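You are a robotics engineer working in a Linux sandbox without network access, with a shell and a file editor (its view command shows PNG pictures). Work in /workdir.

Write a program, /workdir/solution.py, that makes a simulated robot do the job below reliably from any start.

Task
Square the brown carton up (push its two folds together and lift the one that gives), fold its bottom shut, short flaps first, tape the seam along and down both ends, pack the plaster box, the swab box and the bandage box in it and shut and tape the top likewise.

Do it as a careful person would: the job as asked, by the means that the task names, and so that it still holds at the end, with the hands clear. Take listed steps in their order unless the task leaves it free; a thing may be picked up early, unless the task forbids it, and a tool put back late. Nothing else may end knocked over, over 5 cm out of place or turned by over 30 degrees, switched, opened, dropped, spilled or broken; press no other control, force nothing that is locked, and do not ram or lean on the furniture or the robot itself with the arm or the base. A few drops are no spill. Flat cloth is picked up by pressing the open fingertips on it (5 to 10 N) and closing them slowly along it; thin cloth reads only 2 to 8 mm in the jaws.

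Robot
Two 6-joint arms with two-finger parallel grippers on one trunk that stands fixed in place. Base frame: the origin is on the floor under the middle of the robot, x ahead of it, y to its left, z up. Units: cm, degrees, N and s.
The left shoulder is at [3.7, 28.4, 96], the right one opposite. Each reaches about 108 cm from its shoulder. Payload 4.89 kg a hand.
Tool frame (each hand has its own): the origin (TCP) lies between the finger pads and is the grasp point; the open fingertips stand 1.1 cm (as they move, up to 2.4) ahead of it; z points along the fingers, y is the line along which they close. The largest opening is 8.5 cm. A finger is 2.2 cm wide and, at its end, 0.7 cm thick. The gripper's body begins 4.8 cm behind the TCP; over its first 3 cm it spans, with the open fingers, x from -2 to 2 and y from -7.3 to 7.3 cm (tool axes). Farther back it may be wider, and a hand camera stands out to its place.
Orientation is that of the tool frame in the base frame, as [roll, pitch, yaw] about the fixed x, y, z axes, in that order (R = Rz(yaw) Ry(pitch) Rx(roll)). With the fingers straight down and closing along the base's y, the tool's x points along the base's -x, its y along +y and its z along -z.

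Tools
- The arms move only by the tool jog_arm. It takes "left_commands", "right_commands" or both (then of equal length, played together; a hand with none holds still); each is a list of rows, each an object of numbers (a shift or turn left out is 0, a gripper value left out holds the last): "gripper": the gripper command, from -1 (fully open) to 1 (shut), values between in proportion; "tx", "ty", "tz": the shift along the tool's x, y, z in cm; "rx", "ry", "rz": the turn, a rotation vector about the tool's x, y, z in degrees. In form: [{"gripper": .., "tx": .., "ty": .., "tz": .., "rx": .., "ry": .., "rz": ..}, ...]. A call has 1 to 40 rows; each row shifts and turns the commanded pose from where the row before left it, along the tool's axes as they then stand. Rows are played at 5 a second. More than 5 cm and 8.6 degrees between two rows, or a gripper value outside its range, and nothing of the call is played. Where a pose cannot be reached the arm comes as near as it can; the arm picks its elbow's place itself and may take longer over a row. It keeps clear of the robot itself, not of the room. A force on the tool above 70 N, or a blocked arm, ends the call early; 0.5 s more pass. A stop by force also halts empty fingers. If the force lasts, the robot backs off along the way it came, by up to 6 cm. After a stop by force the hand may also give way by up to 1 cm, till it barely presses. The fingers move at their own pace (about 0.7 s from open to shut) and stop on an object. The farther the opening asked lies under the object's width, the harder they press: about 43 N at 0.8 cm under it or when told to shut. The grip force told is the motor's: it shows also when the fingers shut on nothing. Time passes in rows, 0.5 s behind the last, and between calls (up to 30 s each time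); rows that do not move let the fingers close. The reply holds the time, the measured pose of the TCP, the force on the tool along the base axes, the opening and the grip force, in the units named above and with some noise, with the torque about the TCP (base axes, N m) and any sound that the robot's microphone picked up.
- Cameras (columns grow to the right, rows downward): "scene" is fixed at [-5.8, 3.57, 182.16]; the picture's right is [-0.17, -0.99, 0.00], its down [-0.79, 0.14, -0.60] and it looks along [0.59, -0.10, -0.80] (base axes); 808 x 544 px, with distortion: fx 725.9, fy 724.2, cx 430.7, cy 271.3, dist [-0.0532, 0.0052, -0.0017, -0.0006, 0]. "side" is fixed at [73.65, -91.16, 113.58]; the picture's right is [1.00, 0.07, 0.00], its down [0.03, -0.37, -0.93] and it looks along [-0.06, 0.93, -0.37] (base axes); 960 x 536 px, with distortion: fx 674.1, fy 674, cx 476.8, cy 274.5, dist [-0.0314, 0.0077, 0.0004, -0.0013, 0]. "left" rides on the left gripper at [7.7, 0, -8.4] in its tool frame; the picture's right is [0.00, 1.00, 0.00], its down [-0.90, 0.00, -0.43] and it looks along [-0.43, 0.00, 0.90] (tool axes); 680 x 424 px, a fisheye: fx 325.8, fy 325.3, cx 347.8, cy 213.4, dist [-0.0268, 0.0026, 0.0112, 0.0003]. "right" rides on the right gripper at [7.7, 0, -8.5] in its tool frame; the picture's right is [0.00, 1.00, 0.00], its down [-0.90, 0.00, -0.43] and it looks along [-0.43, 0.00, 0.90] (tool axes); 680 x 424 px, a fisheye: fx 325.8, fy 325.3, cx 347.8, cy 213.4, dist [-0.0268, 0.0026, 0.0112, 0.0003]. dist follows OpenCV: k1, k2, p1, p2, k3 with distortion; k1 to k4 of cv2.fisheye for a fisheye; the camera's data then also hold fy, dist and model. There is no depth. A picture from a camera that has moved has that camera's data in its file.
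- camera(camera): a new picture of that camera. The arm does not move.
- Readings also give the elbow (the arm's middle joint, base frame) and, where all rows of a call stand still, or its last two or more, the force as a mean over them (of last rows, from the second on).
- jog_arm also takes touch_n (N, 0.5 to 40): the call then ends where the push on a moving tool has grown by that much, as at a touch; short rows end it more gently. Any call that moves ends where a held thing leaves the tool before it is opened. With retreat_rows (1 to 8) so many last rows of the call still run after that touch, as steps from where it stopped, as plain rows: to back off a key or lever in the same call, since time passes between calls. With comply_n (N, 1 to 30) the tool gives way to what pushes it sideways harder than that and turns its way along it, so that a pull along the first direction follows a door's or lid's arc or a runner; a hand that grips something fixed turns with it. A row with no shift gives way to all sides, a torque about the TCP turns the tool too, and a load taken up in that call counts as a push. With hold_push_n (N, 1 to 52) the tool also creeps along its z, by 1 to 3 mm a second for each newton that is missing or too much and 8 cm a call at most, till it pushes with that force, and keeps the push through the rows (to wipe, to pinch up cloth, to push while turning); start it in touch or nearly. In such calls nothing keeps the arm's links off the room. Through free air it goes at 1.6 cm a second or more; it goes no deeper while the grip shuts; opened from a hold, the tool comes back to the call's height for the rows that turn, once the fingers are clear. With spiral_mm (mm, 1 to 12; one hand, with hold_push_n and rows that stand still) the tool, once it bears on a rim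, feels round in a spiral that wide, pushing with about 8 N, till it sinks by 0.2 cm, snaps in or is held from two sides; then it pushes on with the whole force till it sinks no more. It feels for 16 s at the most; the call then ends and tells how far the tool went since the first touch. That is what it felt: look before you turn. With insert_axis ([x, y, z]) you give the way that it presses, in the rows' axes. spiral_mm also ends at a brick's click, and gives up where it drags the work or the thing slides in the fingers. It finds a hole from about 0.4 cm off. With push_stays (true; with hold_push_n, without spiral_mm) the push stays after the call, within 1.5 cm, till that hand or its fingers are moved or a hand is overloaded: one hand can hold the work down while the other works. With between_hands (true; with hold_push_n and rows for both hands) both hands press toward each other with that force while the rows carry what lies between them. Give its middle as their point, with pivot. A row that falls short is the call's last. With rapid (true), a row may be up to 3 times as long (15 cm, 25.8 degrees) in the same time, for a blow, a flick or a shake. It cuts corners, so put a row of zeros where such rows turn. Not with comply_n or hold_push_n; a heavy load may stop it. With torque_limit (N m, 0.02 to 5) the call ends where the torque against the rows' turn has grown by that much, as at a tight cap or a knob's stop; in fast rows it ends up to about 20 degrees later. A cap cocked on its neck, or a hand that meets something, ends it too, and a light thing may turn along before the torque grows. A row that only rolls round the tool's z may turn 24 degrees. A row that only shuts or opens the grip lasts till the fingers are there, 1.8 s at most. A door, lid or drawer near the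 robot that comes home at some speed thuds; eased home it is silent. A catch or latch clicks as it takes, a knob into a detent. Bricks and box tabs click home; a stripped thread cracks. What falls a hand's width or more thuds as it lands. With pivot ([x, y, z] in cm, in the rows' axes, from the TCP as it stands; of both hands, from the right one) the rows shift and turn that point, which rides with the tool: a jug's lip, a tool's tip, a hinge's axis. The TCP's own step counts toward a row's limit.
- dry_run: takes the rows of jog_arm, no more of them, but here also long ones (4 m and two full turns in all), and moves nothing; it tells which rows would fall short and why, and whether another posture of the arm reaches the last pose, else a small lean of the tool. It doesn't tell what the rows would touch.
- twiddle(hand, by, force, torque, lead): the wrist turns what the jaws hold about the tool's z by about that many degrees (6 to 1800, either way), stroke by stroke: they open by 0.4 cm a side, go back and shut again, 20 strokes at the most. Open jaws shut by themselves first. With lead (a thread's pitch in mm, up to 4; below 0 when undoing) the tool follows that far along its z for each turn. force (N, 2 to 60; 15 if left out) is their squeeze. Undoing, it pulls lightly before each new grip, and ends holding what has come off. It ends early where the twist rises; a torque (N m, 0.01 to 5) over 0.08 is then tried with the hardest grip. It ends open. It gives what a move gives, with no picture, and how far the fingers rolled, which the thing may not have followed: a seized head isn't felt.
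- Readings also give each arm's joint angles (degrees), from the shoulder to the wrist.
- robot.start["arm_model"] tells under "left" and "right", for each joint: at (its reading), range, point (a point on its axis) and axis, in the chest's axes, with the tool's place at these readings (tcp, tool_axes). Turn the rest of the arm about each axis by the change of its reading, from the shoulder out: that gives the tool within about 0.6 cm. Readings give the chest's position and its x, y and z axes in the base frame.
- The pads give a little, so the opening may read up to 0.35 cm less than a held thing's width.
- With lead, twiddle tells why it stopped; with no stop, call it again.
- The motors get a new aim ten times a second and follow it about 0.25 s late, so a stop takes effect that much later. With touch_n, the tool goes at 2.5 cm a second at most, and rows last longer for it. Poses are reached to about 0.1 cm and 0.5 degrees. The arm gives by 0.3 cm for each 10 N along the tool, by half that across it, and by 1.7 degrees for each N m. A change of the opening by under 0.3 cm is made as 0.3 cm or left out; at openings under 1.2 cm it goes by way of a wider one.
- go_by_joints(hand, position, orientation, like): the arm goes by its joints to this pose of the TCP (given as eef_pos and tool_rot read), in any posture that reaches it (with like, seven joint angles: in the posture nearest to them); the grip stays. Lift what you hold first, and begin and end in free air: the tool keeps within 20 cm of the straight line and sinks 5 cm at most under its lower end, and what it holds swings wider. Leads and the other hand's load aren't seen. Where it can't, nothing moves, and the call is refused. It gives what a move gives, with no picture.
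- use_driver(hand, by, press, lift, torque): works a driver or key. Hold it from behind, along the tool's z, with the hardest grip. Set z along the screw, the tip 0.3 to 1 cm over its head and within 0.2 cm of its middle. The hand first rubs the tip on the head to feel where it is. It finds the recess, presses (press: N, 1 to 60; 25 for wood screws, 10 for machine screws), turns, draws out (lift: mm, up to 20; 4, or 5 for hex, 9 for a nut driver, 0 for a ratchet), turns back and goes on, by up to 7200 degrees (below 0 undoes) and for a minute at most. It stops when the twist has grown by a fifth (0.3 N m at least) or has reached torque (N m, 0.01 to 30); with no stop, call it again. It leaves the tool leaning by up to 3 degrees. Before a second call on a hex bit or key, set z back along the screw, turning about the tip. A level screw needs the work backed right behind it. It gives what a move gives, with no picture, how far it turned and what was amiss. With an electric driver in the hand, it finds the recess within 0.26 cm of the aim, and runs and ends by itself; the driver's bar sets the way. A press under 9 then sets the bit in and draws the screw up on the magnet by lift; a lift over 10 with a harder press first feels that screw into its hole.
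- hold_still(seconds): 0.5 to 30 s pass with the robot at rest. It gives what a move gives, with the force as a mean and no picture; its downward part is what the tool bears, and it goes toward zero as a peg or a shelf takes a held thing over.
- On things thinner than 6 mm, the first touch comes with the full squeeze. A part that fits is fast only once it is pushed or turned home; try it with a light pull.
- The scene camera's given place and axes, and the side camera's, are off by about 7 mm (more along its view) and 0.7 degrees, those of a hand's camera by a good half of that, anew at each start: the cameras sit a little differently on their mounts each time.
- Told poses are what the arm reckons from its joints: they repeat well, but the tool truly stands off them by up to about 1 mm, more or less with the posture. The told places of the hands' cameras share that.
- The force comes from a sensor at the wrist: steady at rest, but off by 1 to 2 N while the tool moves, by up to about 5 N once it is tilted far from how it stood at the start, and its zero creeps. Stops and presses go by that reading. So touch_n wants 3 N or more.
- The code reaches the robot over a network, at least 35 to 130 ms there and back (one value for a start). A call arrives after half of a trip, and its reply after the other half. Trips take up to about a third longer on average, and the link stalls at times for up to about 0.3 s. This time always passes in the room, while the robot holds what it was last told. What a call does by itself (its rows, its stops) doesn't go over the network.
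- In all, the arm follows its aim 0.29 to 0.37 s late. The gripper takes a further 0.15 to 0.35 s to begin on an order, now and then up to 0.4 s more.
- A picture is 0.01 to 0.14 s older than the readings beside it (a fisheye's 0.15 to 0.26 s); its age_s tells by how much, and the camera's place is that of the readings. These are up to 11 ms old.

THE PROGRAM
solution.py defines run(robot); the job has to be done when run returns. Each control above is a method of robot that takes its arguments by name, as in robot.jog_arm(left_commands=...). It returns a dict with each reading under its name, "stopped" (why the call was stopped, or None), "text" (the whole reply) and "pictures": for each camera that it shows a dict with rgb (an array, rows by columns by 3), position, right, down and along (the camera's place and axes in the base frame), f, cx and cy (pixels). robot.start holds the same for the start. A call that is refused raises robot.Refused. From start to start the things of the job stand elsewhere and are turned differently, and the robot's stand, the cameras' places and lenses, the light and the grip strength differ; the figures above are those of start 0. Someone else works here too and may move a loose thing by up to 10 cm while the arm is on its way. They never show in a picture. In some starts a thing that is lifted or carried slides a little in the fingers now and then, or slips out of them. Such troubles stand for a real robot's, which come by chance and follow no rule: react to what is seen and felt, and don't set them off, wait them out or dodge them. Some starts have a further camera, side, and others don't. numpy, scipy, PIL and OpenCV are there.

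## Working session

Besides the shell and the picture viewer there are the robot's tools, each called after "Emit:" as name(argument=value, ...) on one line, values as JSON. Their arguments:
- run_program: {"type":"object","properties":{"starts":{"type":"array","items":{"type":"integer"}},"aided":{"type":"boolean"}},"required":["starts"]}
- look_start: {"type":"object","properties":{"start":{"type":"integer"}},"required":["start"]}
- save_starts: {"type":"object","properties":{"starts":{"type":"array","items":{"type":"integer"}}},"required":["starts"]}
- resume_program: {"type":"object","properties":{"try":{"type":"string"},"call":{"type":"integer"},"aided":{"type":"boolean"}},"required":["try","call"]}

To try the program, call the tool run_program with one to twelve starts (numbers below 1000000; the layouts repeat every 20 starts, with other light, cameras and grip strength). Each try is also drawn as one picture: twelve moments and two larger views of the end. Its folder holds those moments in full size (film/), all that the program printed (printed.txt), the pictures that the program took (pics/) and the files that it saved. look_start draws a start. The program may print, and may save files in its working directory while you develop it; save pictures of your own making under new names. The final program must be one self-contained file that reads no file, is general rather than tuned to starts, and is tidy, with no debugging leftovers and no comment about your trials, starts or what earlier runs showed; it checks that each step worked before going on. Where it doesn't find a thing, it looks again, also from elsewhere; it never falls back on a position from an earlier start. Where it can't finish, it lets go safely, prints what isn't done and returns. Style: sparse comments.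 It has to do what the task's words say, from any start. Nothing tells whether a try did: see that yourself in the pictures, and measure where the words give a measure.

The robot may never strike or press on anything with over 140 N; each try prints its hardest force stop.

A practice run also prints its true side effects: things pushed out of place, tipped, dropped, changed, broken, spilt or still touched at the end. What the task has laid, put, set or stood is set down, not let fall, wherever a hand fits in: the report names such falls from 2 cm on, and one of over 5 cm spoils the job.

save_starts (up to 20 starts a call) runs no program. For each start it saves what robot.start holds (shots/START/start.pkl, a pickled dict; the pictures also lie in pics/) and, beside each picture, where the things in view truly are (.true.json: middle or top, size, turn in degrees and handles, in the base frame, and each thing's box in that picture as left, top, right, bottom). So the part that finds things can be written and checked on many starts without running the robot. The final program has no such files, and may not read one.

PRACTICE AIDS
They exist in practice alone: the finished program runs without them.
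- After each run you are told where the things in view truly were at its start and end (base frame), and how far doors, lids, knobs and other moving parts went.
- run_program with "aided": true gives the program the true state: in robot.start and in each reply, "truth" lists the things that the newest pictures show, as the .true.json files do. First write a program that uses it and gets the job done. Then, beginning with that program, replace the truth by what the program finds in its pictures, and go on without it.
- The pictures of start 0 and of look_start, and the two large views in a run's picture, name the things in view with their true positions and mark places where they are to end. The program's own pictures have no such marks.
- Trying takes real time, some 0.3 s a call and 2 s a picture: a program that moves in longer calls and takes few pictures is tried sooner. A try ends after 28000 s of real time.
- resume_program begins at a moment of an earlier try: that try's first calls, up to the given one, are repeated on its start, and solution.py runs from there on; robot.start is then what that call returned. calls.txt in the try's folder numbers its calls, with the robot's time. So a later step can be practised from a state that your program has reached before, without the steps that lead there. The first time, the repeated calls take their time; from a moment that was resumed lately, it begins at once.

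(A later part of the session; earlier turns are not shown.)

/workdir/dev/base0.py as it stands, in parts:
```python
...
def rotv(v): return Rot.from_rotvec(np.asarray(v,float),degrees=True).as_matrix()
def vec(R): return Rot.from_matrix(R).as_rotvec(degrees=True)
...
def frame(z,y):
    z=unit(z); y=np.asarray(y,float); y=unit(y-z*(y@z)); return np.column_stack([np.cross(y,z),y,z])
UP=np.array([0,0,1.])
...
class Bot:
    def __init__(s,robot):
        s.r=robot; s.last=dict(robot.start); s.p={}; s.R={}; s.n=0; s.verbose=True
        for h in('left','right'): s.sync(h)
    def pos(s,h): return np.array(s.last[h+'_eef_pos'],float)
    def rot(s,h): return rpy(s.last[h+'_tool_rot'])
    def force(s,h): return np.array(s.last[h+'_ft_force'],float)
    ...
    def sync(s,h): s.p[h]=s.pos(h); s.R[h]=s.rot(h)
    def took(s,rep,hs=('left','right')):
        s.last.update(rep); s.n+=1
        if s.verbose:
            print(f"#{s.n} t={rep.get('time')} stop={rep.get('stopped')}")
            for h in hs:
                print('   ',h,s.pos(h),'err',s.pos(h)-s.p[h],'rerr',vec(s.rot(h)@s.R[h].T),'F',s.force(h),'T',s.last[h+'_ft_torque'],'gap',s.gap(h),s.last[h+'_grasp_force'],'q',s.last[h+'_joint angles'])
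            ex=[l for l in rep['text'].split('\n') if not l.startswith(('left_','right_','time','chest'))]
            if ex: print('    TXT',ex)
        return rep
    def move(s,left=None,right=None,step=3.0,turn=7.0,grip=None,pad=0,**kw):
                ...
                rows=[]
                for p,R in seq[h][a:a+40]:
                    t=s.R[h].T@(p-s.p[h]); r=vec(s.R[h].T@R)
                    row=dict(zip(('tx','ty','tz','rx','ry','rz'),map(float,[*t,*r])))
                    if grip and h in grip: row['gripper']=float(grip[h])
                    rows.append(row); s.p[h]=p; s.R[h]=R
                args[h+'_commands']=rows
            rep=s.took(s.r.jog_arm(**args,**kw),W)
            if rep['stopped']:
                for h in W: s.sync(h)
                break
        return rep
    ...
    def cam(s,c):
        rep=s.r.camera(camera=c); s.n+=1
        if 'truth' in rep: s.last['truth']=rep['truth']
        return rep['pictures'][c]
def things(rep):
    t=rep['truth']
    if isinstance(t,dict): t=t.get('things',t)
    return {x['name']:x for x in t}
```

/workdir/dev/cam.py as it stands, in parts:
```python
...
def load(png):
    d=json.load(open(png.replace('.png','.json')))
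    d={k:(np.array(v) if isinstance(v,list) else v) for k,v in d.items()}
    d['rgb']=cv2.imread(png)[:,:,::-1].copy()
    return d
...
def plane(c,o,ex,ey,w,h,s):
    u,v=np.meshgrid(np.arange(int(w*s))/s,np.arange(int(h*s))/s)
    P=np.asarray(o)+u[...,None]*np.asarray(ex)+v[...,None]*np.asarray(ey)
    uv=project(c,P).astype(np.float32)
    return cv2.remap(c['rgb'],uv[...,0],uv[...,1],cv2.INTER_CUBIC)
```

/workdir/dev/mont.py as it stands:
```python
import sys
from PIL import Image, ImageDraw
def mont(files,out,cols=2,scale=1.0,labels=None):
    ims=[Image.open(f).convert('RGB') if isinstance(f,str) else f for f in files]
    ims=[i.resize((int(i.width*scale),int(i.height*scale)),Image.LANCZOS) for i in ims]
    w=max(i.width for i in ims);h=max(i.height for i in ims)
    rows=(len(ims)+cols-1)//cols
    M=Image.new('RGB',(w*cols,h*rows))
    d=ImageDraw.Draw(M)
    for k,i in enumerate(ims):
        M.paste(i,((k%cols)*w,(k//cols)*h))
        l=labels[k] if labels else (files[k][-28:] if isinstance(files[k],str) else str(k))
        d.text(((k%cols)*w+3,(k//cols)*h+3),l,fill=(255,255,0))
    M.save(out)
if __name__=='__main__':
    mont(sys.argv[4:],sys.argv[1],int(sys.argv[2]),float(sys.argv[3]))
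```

```bash
cd /workdir; ls runs/002_start7 runs/002_start7/*/; head -50 runs/002_start7/printed.txt | cut -c1-260; cat runs/002_start7/calls.txt | cut -c1-200; python3 dev/mont.py v/a.png 2 1.4 runs/002_start7/pics/*right.png
```

```text
runs/002_start7:
calls.txt
film
film.png
pics
printed.txt
solution.py

runs/002_start7/film/:
00_0s.png
01_0s.png
02_6s.png
03_6s.png
04_12s.png
05_12s.png
06_17s.png
07_17s.png
08_23s.png
09_23s.png
10_23s.png
11_23s.png

runs/002_start7/pics/:
000_left.json
000_left.png
000_right.json
000_right.png
000_scene.json
000_scene.png
000_side.json
000_side.png
002_right.json
002_right.png
004_right.json
004_right.png
007_right.json
007_right.png
009_right.json
009_right.png
012_right.json
012_right.png
<class 'list'> [{'name': 'brown carton', 'centre': [66.7, -10.2, 72.2], 'size': [22.0, 9.6, 0.4], 'yaw': -44.0, 'tilt': 0, 'foot_top_z': [72.0, 72.3]}, {'name': 'plaster box', 'centre': [40.4, 3.3, 73.6], 'size': [9.5, 5.5, 3.2], 'yaw': -78.0, 'tilt': 0, 'foot
{'name': 'red tape gun', 'centre': [94.8, -34.2, 74.9], 'size': [30.7, 12.5, 5.8], 'yaw': 52.0, 'tilt': 0, 'foot_top_z': [72.0, 77.8], 'handles': [[90.5, -42.6, 74.9]]}
#1 t=2.6 stop=None
    right [ 91.12 -38.99  90.92] err [ 0.01 -0.06  0.02] rerr [-0.1  0.2 -0.1] F [0.2 0.5 0. ] T [-0.1, 0.03, -0.01] gap 8.53 0.0 q [-7.0, 56.0, 0.0, 40.7, 96.6, 90.2, -58.8]
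    TXT ["right joints allow a turn about the tool's z of: [230.0, -110.0]"]
dict_keys(['stopped', 'text', 'time', 'left_eef_pos', 'left_tool_rot', 'left_ft_force', 'left_ft_torque', 'left_finger_gap', 'left_grasp_force', 'left_joint angles', 'left_elbow', 'right_eef_pos', 'right_tool_rot', 'right_ft_force', 'right_ft_torque', 'right_f
#3 t=4.5 stop=None
    right [ 89.89 -40.57  86.99] err [ 0.02 -0.07  0.09] rerr [-0.09 -0.28 -0.17] F [-0.3  0.8  0. ] T [-0.13, -0.03, 0.02] gap 8.53 0.1 q [-2.5, 74.6, 0.0, 9.3, 68.9, 110.2, -51.6]
    TXT ["right joints allow a turn about the tool's z of: [220.0, -120.0]"]
#5 t=5.5 stop=None
    right [ 90.24 -39.84  86.58] err [-6.41 -8.    2.68] rerr [-0.07 -0.41 -0.03] F [0.3 1.2 0.6] T [-0.15, 0.01, 0.0] gap 8.53 0.1 q [-2.0, 78.8, 0.0, 1.1, 65.0, 110.0, -51.3]
    TXT ['right hand out of reach, approached as far as the arm can: row 1 (row 1: joint 3 at its end (1 is at the shoulder); short by 2.1 cm and 0.0 degrees)', "right joints allow a turn about the tool's z of: [220.0, -120.0]"]
#7 t=7.1 stop=None
    right [ 93.87 -35.12  85.7 ] err [-6.47 -8.01  2.8 ] rerr [-0.23 -0.46 -0.  ] F [-0.1  0.1  0.5] T [-0.03, -0.02, -0.03] gap 8.53 0.0 q [-4.2, 63.6, 0.0, 33.8, 97.9, 90.2, -56.2]
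    TXT ["right joints allow a turn about the tool's z of: [230.0, -110.0]"]
#9 t=8.7 stop=None
    right [ 88.32 -42.26  91.64] err [-6.48 -8.06  2.74] rerr [-0.07 -0.58 -0.  ] F [0.5 0.4 0.2] T [-0.09, 0.07, -0.03] gap 8.53 0.1 q [-9.5, 49.9, 0.0, 51.3, 101.8, 90.0, -61.6]
    TXT ["right joints allow a turn about the tool's z of: [230.0, -110.0]"]
#10 t=10.3 stop=None
    right [ 84.05 -50.56  87.67] err [-6.45 -7.96  2.77] rerr [-0.07 -0.58 -0.  ] F [0.1 0.2 0.3] T [-0.03, 0.02, -0.02] gap 8.53 0.0 q [-16.1, 45.8, 0.0, 64.9, 111.3, 89.9, -68.1]
    TXT ["right joints allow a turn about the tool's z of: [240.0, -100.0]"]
#12 t=12.1 stop=None
    right [ 92.01 -56.76  79.6 ] err [-6.37 -8.    2.7 ] rerr [-0.11 -0.3  -0.  ] F [ 0.1 -0.2  0.2] T [-0.02, 0.01, 0.0] gap 0.0 29.9 q [-18.6, 64.5, 0.0, 41.1, 105.9, 90.0, -70.6]
    TXT ["right joints allow a turn about the tool's z of: [240.0, -100.0]"]
#13 t=14.3 stop=None
    right [ 92.02 -56.75  75.71] err [-6.36 -7.99  2.71] rerr [-0.09 -0.44 -0.  ] F [0.6 0.3 0.5] T [-0.04, 0.09, -0.01] gap 0.0 30.1 q [-18.6, 66.8, 0.0, 42.4, 109.6, 90.0, -70.6]
    TXT ["right joints allow a turn about the tool's z of: [240.0, -100.0]"]
time: 14.3
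left_eef_pos: [52.17, 20.49, 99.38]
left_tool_rot: [-180.0, 0.1, 180.0]
left_ft_force: [1.1, -1.0, 0.4]
left_ft_torque: [0.13, 0.14, -0.01]
left_finger_gap: 8.53
left_grasp_force: 0.1
left_joint angles: [9.7, 3.8, 0.0, 108.4, 112.3, 90.0, 9.8]
left_elbow: [8.73, 40.81, 138.39]
right_eef_pos: [92.02, -56.75, 75.71]
right_tool_rot: [-179.6, 0.2, -128.0]
right_ft_force: [0.6, 0.3, 0.5]
right_ft_torque: [-0.04, 0.09, -0.01]
right_finger_gap: 0.0
right_grasp_force: 30.1
right_joint angles: [-18.6, 66.8, 0.0, 42.4, 109.6, 90.0, -70.6]
right_elbow: [43.21, -53.8, 112.79]
right joints allow a turn about the tool's z of: [240.0, -100.0]
chest position: [-0.0, 0.01, 96.01]
chest axes: [[1.0, 0.0, 0.0], [0.0, 1.0, 0.0], [0.0, 0.0, 1.0]]
#14 t=15.9 stop=None
    right [ 92.03 -56.75  75.72] err [-6.35 -7.99  2.72] rerr [-0.09 -0.44 -0.  ] F [0.4 0.  0.5] T [0.0, 0.05, -0.01] gap 0.0 29.9 q [-18.6, 66.8, 0.0, 42.4, 109.7, 90.0, -70.6]
    TXT ["right joints allow a turn about the tool's z of: [240.0, -100.0]"]
1 2.6 s jog_arm
2 2.7 s camera
3 4.5 s jog_arm
4 4.6 s camera
5 5.5 s jog_arm
6 5.6 s camera
7 7.1 s jog_arm
8 7.2 s camera
9 8.7 s jog_arm
10 10.3 s jog_arm
11 10.3 s camera
12 12.1 s jog_arm
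13 14.3 s jog_arm
14 15.9 s jog_arm
15 17.4 s jog_arm
16 18.9 s jog_arm
17 20.4 s jog_arm
18 23.2 s jog_arm
```

View /workdir/v/a.png

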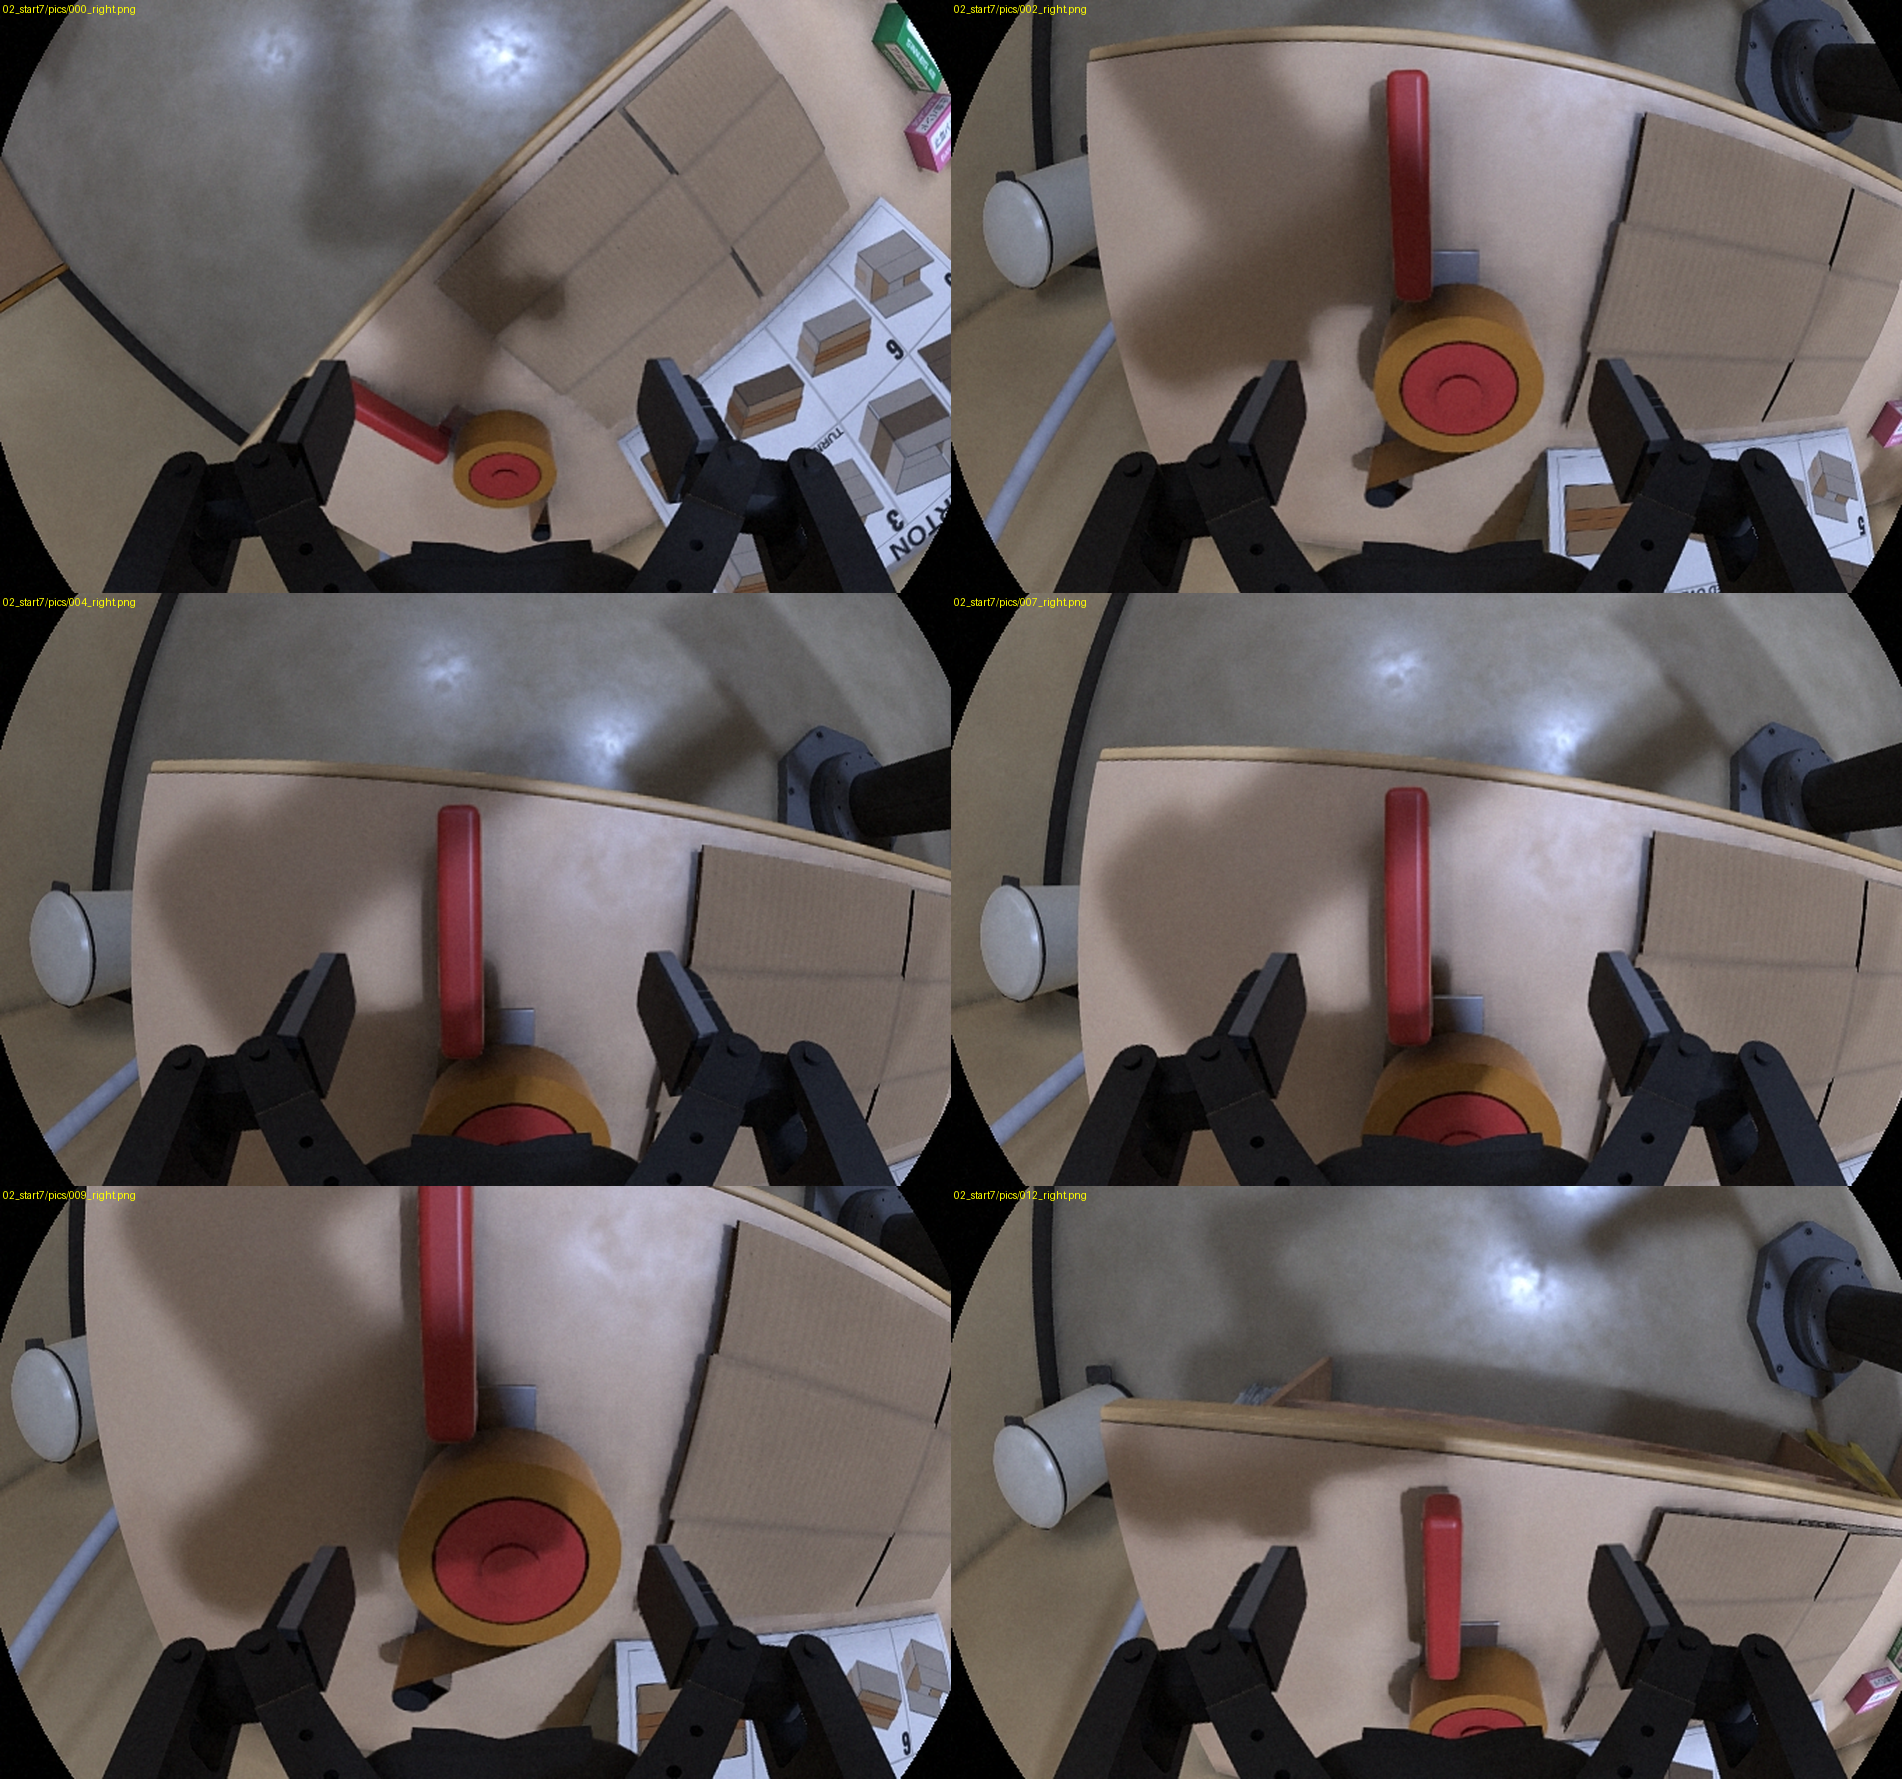

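```bash
cd /workdir
python3 - <<'E'
import sys; sys.path.insert(0,'dev')
from cam import *; from mont import mont; from PIL import Image
c0=np.array([94.8,-34.2,0]); a=np.radians(52); ax=np.array([np.cos(a),np.sin(a),0]); sd=np.array([-ax[1],ax[0],0])
ims=[];lab=[]
for f,z in [('009',77.5),('009',76.3),('002',77.5),('002',76.3),('009',72.2),('007',76.3)]:
    c=load(f'runs/002_start7/pics/{f}_right.png'); s=26
    im=plane(c,c0-ax*18+sd*8+[0,0,z],ax,-sd,36,16,s).copy()
    for x in range(-17,18):
        for y in range(-7,8):
            cv2.circle(im,(int((x+18)*s),int((8-y)*s)),1 if (x%5 or y%5) else 3,(0,255,0),-1)
    ims.append(Image.fromarray(im)); lab.append(f'{f} z={z}')
mont(ims,'v/a.png',2,1,lab)
E
```

```text
(no output)
```

View /workdir/v/a.png

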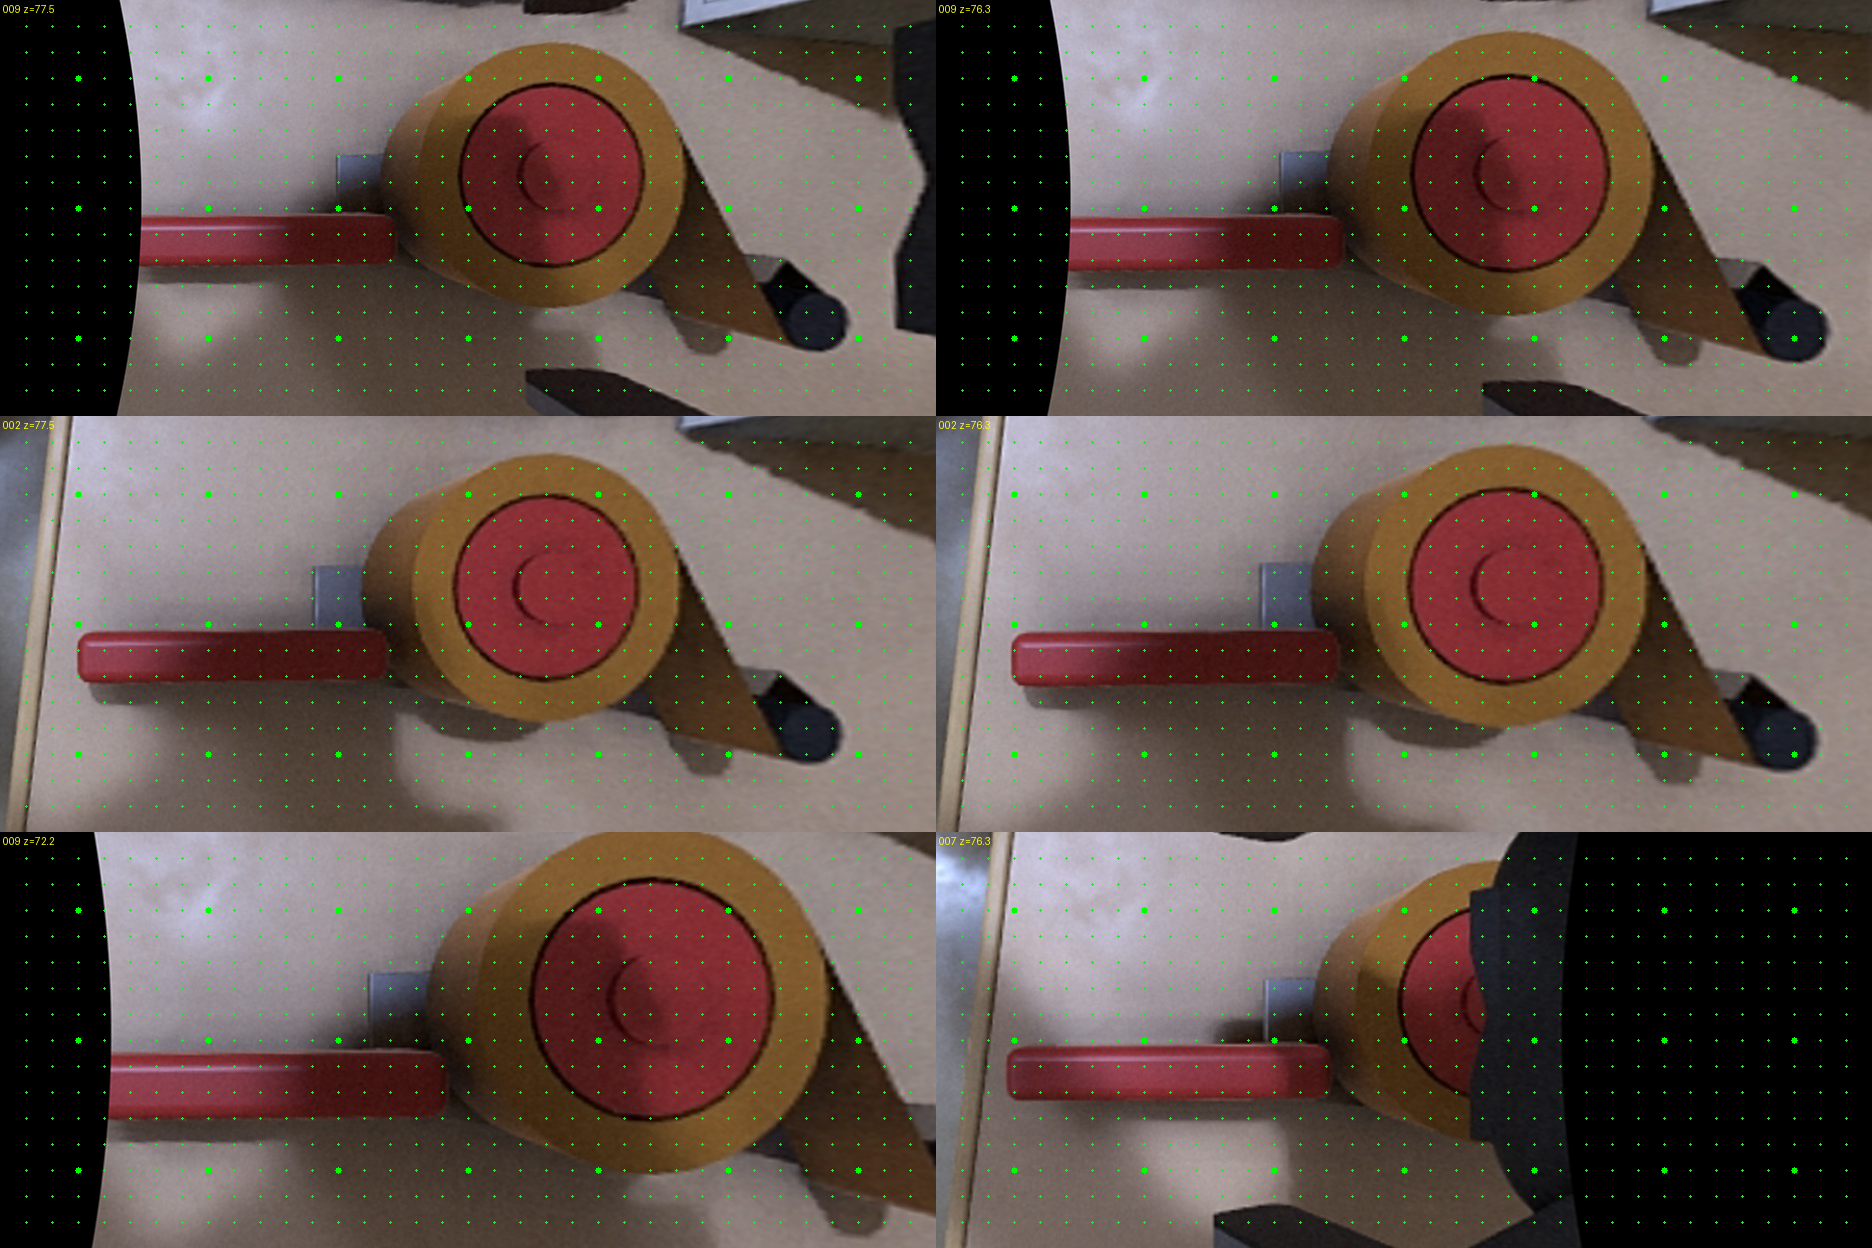

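```bash
cd /workdir
python3 - <<'E'
s=open('dev/base0.py').read()
s=s.replace("""            if rep['stopped']:
                for h in W: s.sync(h)""","""            if rep['stopped'] or 'out of reach' in rep['text']:
                for h in W: s.sync(h)""")
s=s.replace("not l.startswith(('left_','right_','time','chest'))","not l.startswith(('left_','right_','time','chest')) and 'joints allow' not in l")
s=s.replace("""print('   ',h,s.pos(h),'err',s.pos(h)-s.p[h],'rerr',vec(s.rot(h)@s.R[h].T),'F',s.force(h),'T',s.last[h+'_ft_torque'],'gap',s.gap(h),s.last[h+'_grasp_force'],'q',s.last[h+'_joint angles'])""",
"""print('  ',h[0],s.B.T@(s.pos(h)-s.O),'e',s.B.T@(s.pos(h)-s.p[h]),'re',np.round(s.B.T@vec(s.rot(h)@s.R[h].T),1),'F',np.round(s.B.T@s.force(h),1),'T',s.B.T@s.last[h+'_ft_torque'],'g',s.gap(h),s.last[h+'_grasp_force'],'q',np.round(np.delete(s.last[h+'_joint angles'],2)).astype(int))""")
s=s.replace("s.verbose=True","s.verbose=True; s.B=np.eye(3); s.O=np.zeros(3)")
s+='''
def tip(gap): return 1.1+np.sqrt(5.72**2-(gap/2-.55)**2)-4.36
def gcmd(gap): return float(np.clip(1-2*gap/8.5,-1,1))
def state(b,cam='scene',names=None):
    b.cam(cam); T=things(b.last)
    o=[]
    for n,t in T.items():
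        if 'now' in t: o.append(f"{n[13:].replace(' flap','').replace('bottom','b').replace('top','t')}={t['now']:.0f}")
    print('   STATE',' '.join(sorted(o)))
    for n in ['brown carton','red tape gun']:
        if n in T: print('   ',n,b.B.T@(np.array(T[n]['centre'])-b.O),{k:T[n].get(k) for k in('yaw','tilt','size')})
    return T
'''
open('dev/base0.py','w').write(s)
E
cat > dev/e2.py <<'E'
def run(robot):
    b=Bot(robot); T=things(robot.start); g=T['brown carton']
    a=np.radians(g['yaw']); u=np.array([np.cos(a),np.sin(a),0]); v=np.cross(UP,u)
    O=np.array([*g['centre'][:2],72.]); b.B=np.column_stack([u,v,UP]); b.O=O
    P=lambda x,y,z:O+x*u+y*v+z*UP
    gap=5; t=tip(gap)
    RL=rotv(-v*25)@frame(-UP,v); RR=frame(-UP,-v)
    # reference: lower edge of the tip for left, inner edge for right
    L=lambda x,z:(P(x,0,z)-RL@np.array([1.1,0,t]),RL)
    Rr=lambda x,z,R=RR:(P(x,0,z)-R@np.array([-1.1,0,t]),R)
    b.move(left=L(-15,22),right=Rr(29,22),grip={'left':gcmd(gap),'right':gcmd(gap)})
    b.move(left=L(-15,1.5),right=Rr(28,1.5))
    b.move(left=L(-15,-1),touch_n=4,step=.3)
    b.move(left=(None,None),pad=3)
    b.move(left=(b.p['left']-UP*.2,None),pad=3)
    b.move(left=(None,None),pad=3)
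    b.move(right=Rr(28,-1),touch_n=4,step=.3)
    b.move(right=(None,None),pad=3)
    b.move(left=L(-15,.15),right=Rr(28,.15),pad=2)
    b.move(left=L(-13.2,.15),right=Rr(26.8,.15),pad=2)
    state(b,'side')
    b.move(right=Rr(24,.15),touch_n=6,step=.25)
    b.move(right=(None,None),pad=3)
    state(b,'side')
    p0=b.p['right'].copy()
    for ph in (10,20,40,60,75,90):
        f=np.radians(ph); f0=np.radians(2)
        b.move(right=(p0+u*15*(np.cos(f)-np.cos(f0))+UP*15*(np.sin(f)-np.sin(f0))*(1-.08*ph/90),None),step=1,pad=3)
        state(b,'side')
    b.move(right=(b.p['right']+u*10,None),step=1,pad=3)
    state(b,'side')
    robot.hold_still(seconds=10)
    state(b,'side')
E
cat dev/base0.py dev/e2.py > solution.py
```

```text
(no output)
```

Emit:
run_program(starts=[2], aided=true)

```text
start 2: the program ran to its end; ended at 52 s after 30 calls; force stops 0; side effects: carton left is still touched; picture: runs/003_start2/film.png
truly, at the start (base frame, cm): brown carton middle [65.0, -7.1, 72.2], turned -45.0 degrees; plaster box middle [43.1, 3.3, 73.6], turned -44.0 degrees; brown carton inside top [62.0, -10.1, 79.8], turned -45.0 degrees; swab box middle [52.0, 8.6, 73.9], turned 106.0 degrees; bandage box middle [60.0, 17.1, 73.8], turned -28.0 degrees; brown carton left bottom flap middle [56.7, -10.5, 72.8], turned to 0.0 degrees (shut 90.0, open 0.0); brown carton front bottom flap middle [58.9, -13.2, 72.2], turned to 0.0 degrees (shut 90.0, open 0.0); brown carton back bottom flap middle [69.5, -23.8, 73.1], turned to 0.0 degrees (shut 90.0, open 0.0); brown carton left wall middle [62.5, -4.6, 72.8], turned to 2.0 degrees (shut 90.0, open 0.0); brown carton right bottom flap middle [72.3, -26.0, 72.4], turned to -0.0 degrees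 (shut 90.0, open 0.0); brown carton back wall middle [75.6, -17.7, 73.1], turned to 178.0 degrees (shut 90.0, open 0.0); brown carton left top flap middle [68.4, 1.2, 72.8], turned to 0.0 degrees (shut 90.0, open 0.0); brown carton right wall middle [78.1, -20.2, 72.4], turned to 2.0 degrees (shut 90.0, open 0.0); brown carton front top flap middle [71.1, -1.0, 72.2], turned to 0.0 degrees (shut 90.0, open 0.0); brown carton back top flap middle [81.7, -11.6, 73.1], turned to 0.0 degrees (shut 90.0, open 0.0); brown carton right top flap middle [83.9, -14.4, 72.4], turned to -0.0 degrees (shut 90.0, open 0.0)
truly, at the end (base frame, cm): brown carton middle [56.4, 1.6, 72.2], turned -45.0 degrees; plaster box middle [39.3, 7.0, 73.6], turned -45.0 degrees; brown carton inside top [53.5, -1.4, 79.8], turned -45.0 degrees; swab box middle [45.6, 14.0, 73.9], turned 112.0 degrees; bandage box middle [56.8, 22.6, 73.8], turned -53.0 degrees; brown carton left wall middle [54.0, 4.0, 72.8], turned to 2.0 degrees (shut 90.0, open 0.0); brown carton left top flap middle [59.8, 9.9, 72.8], turned to 0.3 degrees (shut 90.0, open 0.0); brown carton left bottom flap middle [48.1, -1.8, 72.8], turned to 0.3 degrees (shut 90.0, open 0.0); brown carton front top flap middle [62.6, 7.6, 72.2], turned to 0.0 degrees (shut 90.0, open 0.0); brown carton front bottom flap middle [50.3, -4.5, 72.2], turned to 0.0 degrees (shut 90.0, open 0.0); brown carton back wall middle [67.0, -9.1, 73.1], turned to 178.0 degrees (shut 90.0, open 0.0); brown carton right wall middle [69.5, -11.6, 72.4], turned to 2.0 degrees (shut 90.0, open 0.0); brown carton back top flap middle [73.1, -3.0, 73.1], turned to 0.4 degrees (shut 90.0, open 0.0); brown carton back bottom flap middle [60.9, -15.2, 73.1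], turned to 0.4 degrees (shut 90.0, open 0.0); brown carton right top flap middle [75.3, -5.7, 72.4], turned to -0.1 degrees (shut 90.0, open 0.0); brown carton right bottom flap middle [63.6, -17.4, 72.4], turned to -0.1 degrees (shut 90.0, open 0.0)
truly, parts that move: brown carton left bottom flap turns from 90 (shut) to 0 (open) degrees: 0 at the start, 0 to 1 on the way, 0.3 at the end; brown carton front bottom flap turns from 90 (shut) to 0 (open) degrees: 0 at the start, -0.8 to 0 on the way, 0 at the end; brown carton back bottom flap turns from 90 (shut) to 0 (open) degrees: 0 at the start, 0 to 0.4 on the way, 0.4 at the end; brown carton left wall turns from 90 (shut) to 0 (open) degrees: 2 at the start, 2 to 2 on the way, 2 at the end; brown carton right bottom flap turns from 90 (shut) to 0 (open) degrees: -0 at the start, -0.1 to -0 on the way, -0.1 at the end; brown carton back wall turns from 90 (shut) to 0 (open) degrees: 178 at the start, 178 to 178 on the way, 178 at the end; brown carton left top flap turns from 90 (shut) to 0 (open) degrees: 0 at the start, 0 to 1.1 on the way, 0.3 at the end; brown carton right wall turns from 90 (shut) to 0 (open) degrees: 2 at the start, 2 to 2 on the way, 2 at the end
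t=-0 right wall=2
    brown carton [-2.26 -0.    1.5 ] {'yaw': -45.0, 'tilt': 7, 'size': [22.0, 9.6, 0.4]}
#19 t=31.5 stop=None
   r [22.39 -0.04 11.43] e [ 0.79 -0.04  0.37] re [-0.  -1.  -0.2] F [19.3 -0.1  3.7] T [-0.12 -0.26  0.08] g 5.04 0.1 q [   4   47   70  118   91 -130]
   STATE back b=0 back t=0 back wall=178 front b=0 front t=0 left b=0 left t=0 left wall=2 right b=-0 right t=-0 right wall=2
    brown carton [-3.75  0.07  2.9 ] {'yaw': -45.0, 'tilt': 14, 'size': [22.0, 9.6, 0.4]}
#21 t=34.8 stop=None
   r [18.04 -0.02 14.26] e [ 0.43 -0.02  0.19] re [ 0.1 -0.5 -0.2] F [10.3 -0.2  2. ] T [-0.02 -0.12  0.07] g 5.04 0.0 q [   7   42   74  116   90 -128]
   STATE back b=0 back t=0 back wall=178 front b=0 front t=0 left b=0 left t=0 left wall=2 right b=-0 right t=-0 right wall=2
    brown carton [-7.42  0.07  3.7 ] {'yaw': -45.0, 'tilt': 19, 'size': [22.0, 9.6, 0.4]}
#23 t=37.0 stop=None
   r [14.47 -0.06 15.44] e [ 0.48 -0.06  0.14] re [ 0.1 -0.5 -0.2] F [11.4  0.2  2.1] T [-0.01 -0.17  0.  ] g 5.04 0.2 q [   9   39   77  116   90 -126]
   STATE back b=0 back t=0 back wall=178 front b=-0 front t=-0 left b=0 left t=0 left wall=2 right b=-0 right t=-0 right wall=2
    brown carton [-10.68   0.07   4.1 ] {'yaw': -45.0, 'tilt': 21, 'size': [22.0, 9.6, 0.4]}
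#25 t=39.2 stop=None
   r [11.64 -0.08 16.21] e [ 1.53 -0.08  0.62] re [ 0.1 -1.9 -0.2] F [38.1 -0.2  6.5] T [-0.18 -0.5   0.16] g 5.04 0.1 q [  12   37   80  118   92 -123]
   STATE back b=0 back t=0 back wall=178 front b=-1 front t=-1 left b=1 left t=1 left wall=2 right b=-0 right t=-0 right wall=2
    brown carton [-13.29   0.     4.3 ] {'yaw': -45.0, 'tilt': 22, 'size': [22.0, 9.6, 0.4]}
#27 t=41.6 stop=stopped in row 5 (left hand): the held thing left the tool; the commanded pose is now the measured one
   r [14.9   0.04 15.57] e [-5.21  0.04 -0.02] re [ 0.   0.1 -0.2] F [-0.5 -0.1 -0.1] T [ 0.01 -0.08  0.  ] g 5.04 0.1 q [   9   40   76  116   90 -126]
    TXT ['stopped in row 5 (left hand): the held thing left the tool; the commanded pose is now the measured one']
   STATE back b=0 back t=0 back wall=178 front b=0 front t=0 left b=0 left t=0 left wall=2 right b=-0 right t=-0 right wall=2
    brown carton [-12.23   0.07   0.2 ] {'yaw': -45.0, 'tilt': 0, 'size': [22.0, 9.6, 0.4]}
   STATE back b=0 back t=0 back wall=178 front b=0 front t=0 left b=0 left t=0 left wall=2 right b=-0 right t=-0 right wall=2
    brown carton [-12.23   0.07   0.2 ] {'yaw': -45.0, 'tilt': 0, 'size': [22.0, 9.6, 0.4]}
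```

```bash
cd /workdir; head -44 runs/003_start2/printed.txt | cut -c1-200; python3 dev/mont.py v/a.png 3 0.65 $(ls runs/003_start2/pics/*side.png | tail -n +2 | head -6)
```

```text
#1 t=4.8 stop=None
   l [-14.96   0.    24.35] e [-0.06  0.   -0.03] re [ 0.2  0.2 -0. ] F [-1.5 -0.4  1.3] T [ 0.08 -0.11  0.03] g 5.04 0.2 q [ 22  12 114 149  81 -21]
   r [30.07 -0.01 24.11] e [-0.03 -0.01 -0.01] re [ 0.  -0.2  0. ] F [-0.4  0.3  0. ] T [-0.04 -0.06  0.  ] g 5.04 0.0 q [   0   47   49   97   90 -135]
#2 t=6.9 stop=None
   l [-14.94  -0.02   3.91] e [-0.04 -0.02  0.03] re [ 0.1  0.2 -0.1] F [-0.3 -0.3  2.5] T [0.15 0.04 0.03] g 5.04 0.0 q [ 22  37 120 180  81 -21]
   r [29.1  -0.01  3.7 ] e [-0.   -0.01  0.08] re [ 0.  -0.3 -0. ] F [0.1 0.1 0.3] T [-0.03  0.01  0.  ] g 5.04 0.0 q [   1   57   63  120   90 -134]
#3 t=9.1 stop=stopped in row 8 (left hand): the force on the tool changed by as much as was asked; the commanded pose now lies on the row's line, as far along as the tool got
   l [-14.97  -0.04   2.36] e [-0.07 -0.04  0.98] re [ 0.1  0.2 -0.1] F [-0.3  0.1  2.1] T [ 0.03 -0.01  0.03] g 5.04 0.0 q [ 22  39 120 182  81 -21]
    TXT ["stopped in row 8 (left hand): the force on the tool changed by as much as was asked; the commanded pose now lies on the row's line, as far along as the tool got"]
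#4 t=10.6 stop=None
   l [-14.98  -0.04   2.37] e [-0.01 -0.01  0.01] re [0. 0. 0.] F [-0.5  0.1  2.2] T [0.03 0.04 0.01] g 5.04 0.1 q [ 22  39 120 182  81 -21]
#5 t=12.1 stop=None
   l [-14.98  -0.03   2.36] e [-0.01  0.01  0.2 ] re [-0.  -0.1 -0. ] F [-1.2 -0.2  6.1] T [0.02 0.02 0.03] g 5.04 0.3 q [ 22  39 120 182  81 -21]
#6 t=13.7 stop=None
   l [-14.98  -0.03   2.36] e [-0.01  0.01  0.2 ] re [-0.  -0.1 -0. ] F [-1.1  0.   6.2] T [-0.01  0.04  0.02] g 5.04 0.1 q [ 22  39 120 182  81 -21]
#7 t=15.9 stop=stopped in row 8 (right hand): the force on the tool changed by as much as was asked; the commanded pose now lies on the row's line, as far along as the tool got
   r [29.08 -0.    2.08] e [-0.02  0.    0.96] re [ 0.  -0.3 -0. ] F [-0.3  0.8  1.1] T [-0.11 -0.02  0.01] g 5.04 0.1 q [   1   58   63  121   90 -134]
    TXT ["stopped in row 8 (right hand): the force on the tool changed by as much as was asked; the commanded pose now lies on the row's line, as far along as the tool got"]
#8 t=17.4 stop=None
   r [29.08 -0.    2.08] e [0. 0. 0.] re [0. 0. 0.] F [-0.3  0.6  0.7] T [-0.07 -0.03  0.01] g 5.04 0.1 q [   1   58   63  121   90 -134]
#9 t=18.7 stop=None
   l [-14.87   0.04   2.74] e [0.03 0.04 0.21] re [ 0.1  0.2 -0.1] F [-0.8  0.   1.3] T [ 0.03 -0.01 -0.02] g 5.04 0.0 q [ 22  39 120 182  81 -21]
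   r [29.09 -0.    2.29] e [-0.01 -0.    0.02] re [ 0.  -0.3 -0. ] F [ 0.4  0.6 -0.1] T [-0.11  0.05  0.  ] g 5.04 0.1 q [   1   58   63  121   90 -134]
#10 t=20.1 stop=None
   l [-13.12   0.01   2.71] e [-0.03  0.01  0.18] re [ 0.1  0.2 -0.1] F [-1.2 -0.2  1.3] T [ 0.05 -0.08 -0.01] g 5.04 0.0 q [ 23  40 117 180  81 -20]
   r [27.9  -0.03  2.29] e [ 0.   -0.03  0.02] re [ 0.  -0.3 -0. ] F [0.2 0.1 0.2] T [-0.01  0.04  0.01] g 5.04 0.0 q [   1   57   65  122   90 -134]
   STATE back b=0 back t=0 back wall=178 front t=0 left b=0 left t=0 left wall=2 right b=-0 right t=-0 right wall=2
    brown carton [0.  0.  0.2] {'yaw': -45.0, 'tilt': 0, 'size': [22.0, 9.6, 0.4]}
    red tape gun [40.52  4.03  2.9 ] {'yaw': 45.0, 'tilt': 0, 'size': [30.7, 12.5, 5.8]}
#12 t=23.3 stop=None
   r [25.28  0.01  2.3 ] e [0.18 0.01 0.03] re [-0.  -0.4 -0. ] F [2.6 0.8 0.2] T [-0.11 -0.05  0.01] g 5.04 0.1 q [   3   55   69  124   90 -132]
#13 t=24.8 stop=None
   r [25.27  0.    2.3 ] e [0.17 0.   0.03] re [-0.  -0.4 -0. ] F [2.7 0.6 0.2] T [-0.06 -0.04  0.01] g 5.04 0.1 q [   3   55   69  124   90 -132]
   STATE back b=0 back t=0 back wall=178 front b=0 front t=0 left b=0 left t=0 left wall=2 right b=-0 right t=-0 right wall=2
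    brown carton [-1.77  0.07  0.2 ] {'yaw': -45.0, 'tilt': 0, 'size': [22.0, 9.6, 0.4]}
#15 t=26.9 stop=None
   r [25.1  -0.04  4.38] e [ 0.22 -0.04  0.05] re [-0.  -0.5 -0.1] F [ 3.6  0.4 -0.1] T [-0.04 -0.14 -0.01] g 5.04 0.1 q [   3   53   69  122   90 -132]
   STATE back b=0 back t=0 back wall=178 front b=0 front t=0 left b=0 left t=0 left wall=2 right b=-0 right t=-0 right wall=2
    brown carton [-1.84  0.    0.8 ] {'yaw': -45.0, 'tilt': 3, 'size': [22.0, 9.6, 0.4]}
#17 t=28.9 stop=None
   r [24.55 -0.07  6.89] e [ 0.35 -0.07  0.1 ] re [-0.  -0.8 -0.1] F [ 8.1 -0.   0.4] T [-0.  -0.2  0. ] g 5.04 0.1 q [   3   51   69  121   90 -132]
   STATE back b=0 back t=0 back wall=178 front b=0 front t=0 left b=0 left t=0 left wall=2 right b=-0 right t=-0 right wall=2
    brown carton [-2.26 -0.    1.5 ] {'yaw': -45.0, 'tilt': 7, 'size': [22.0, 9.6, 0.4]}
#19 t=31.5 stop=None
```

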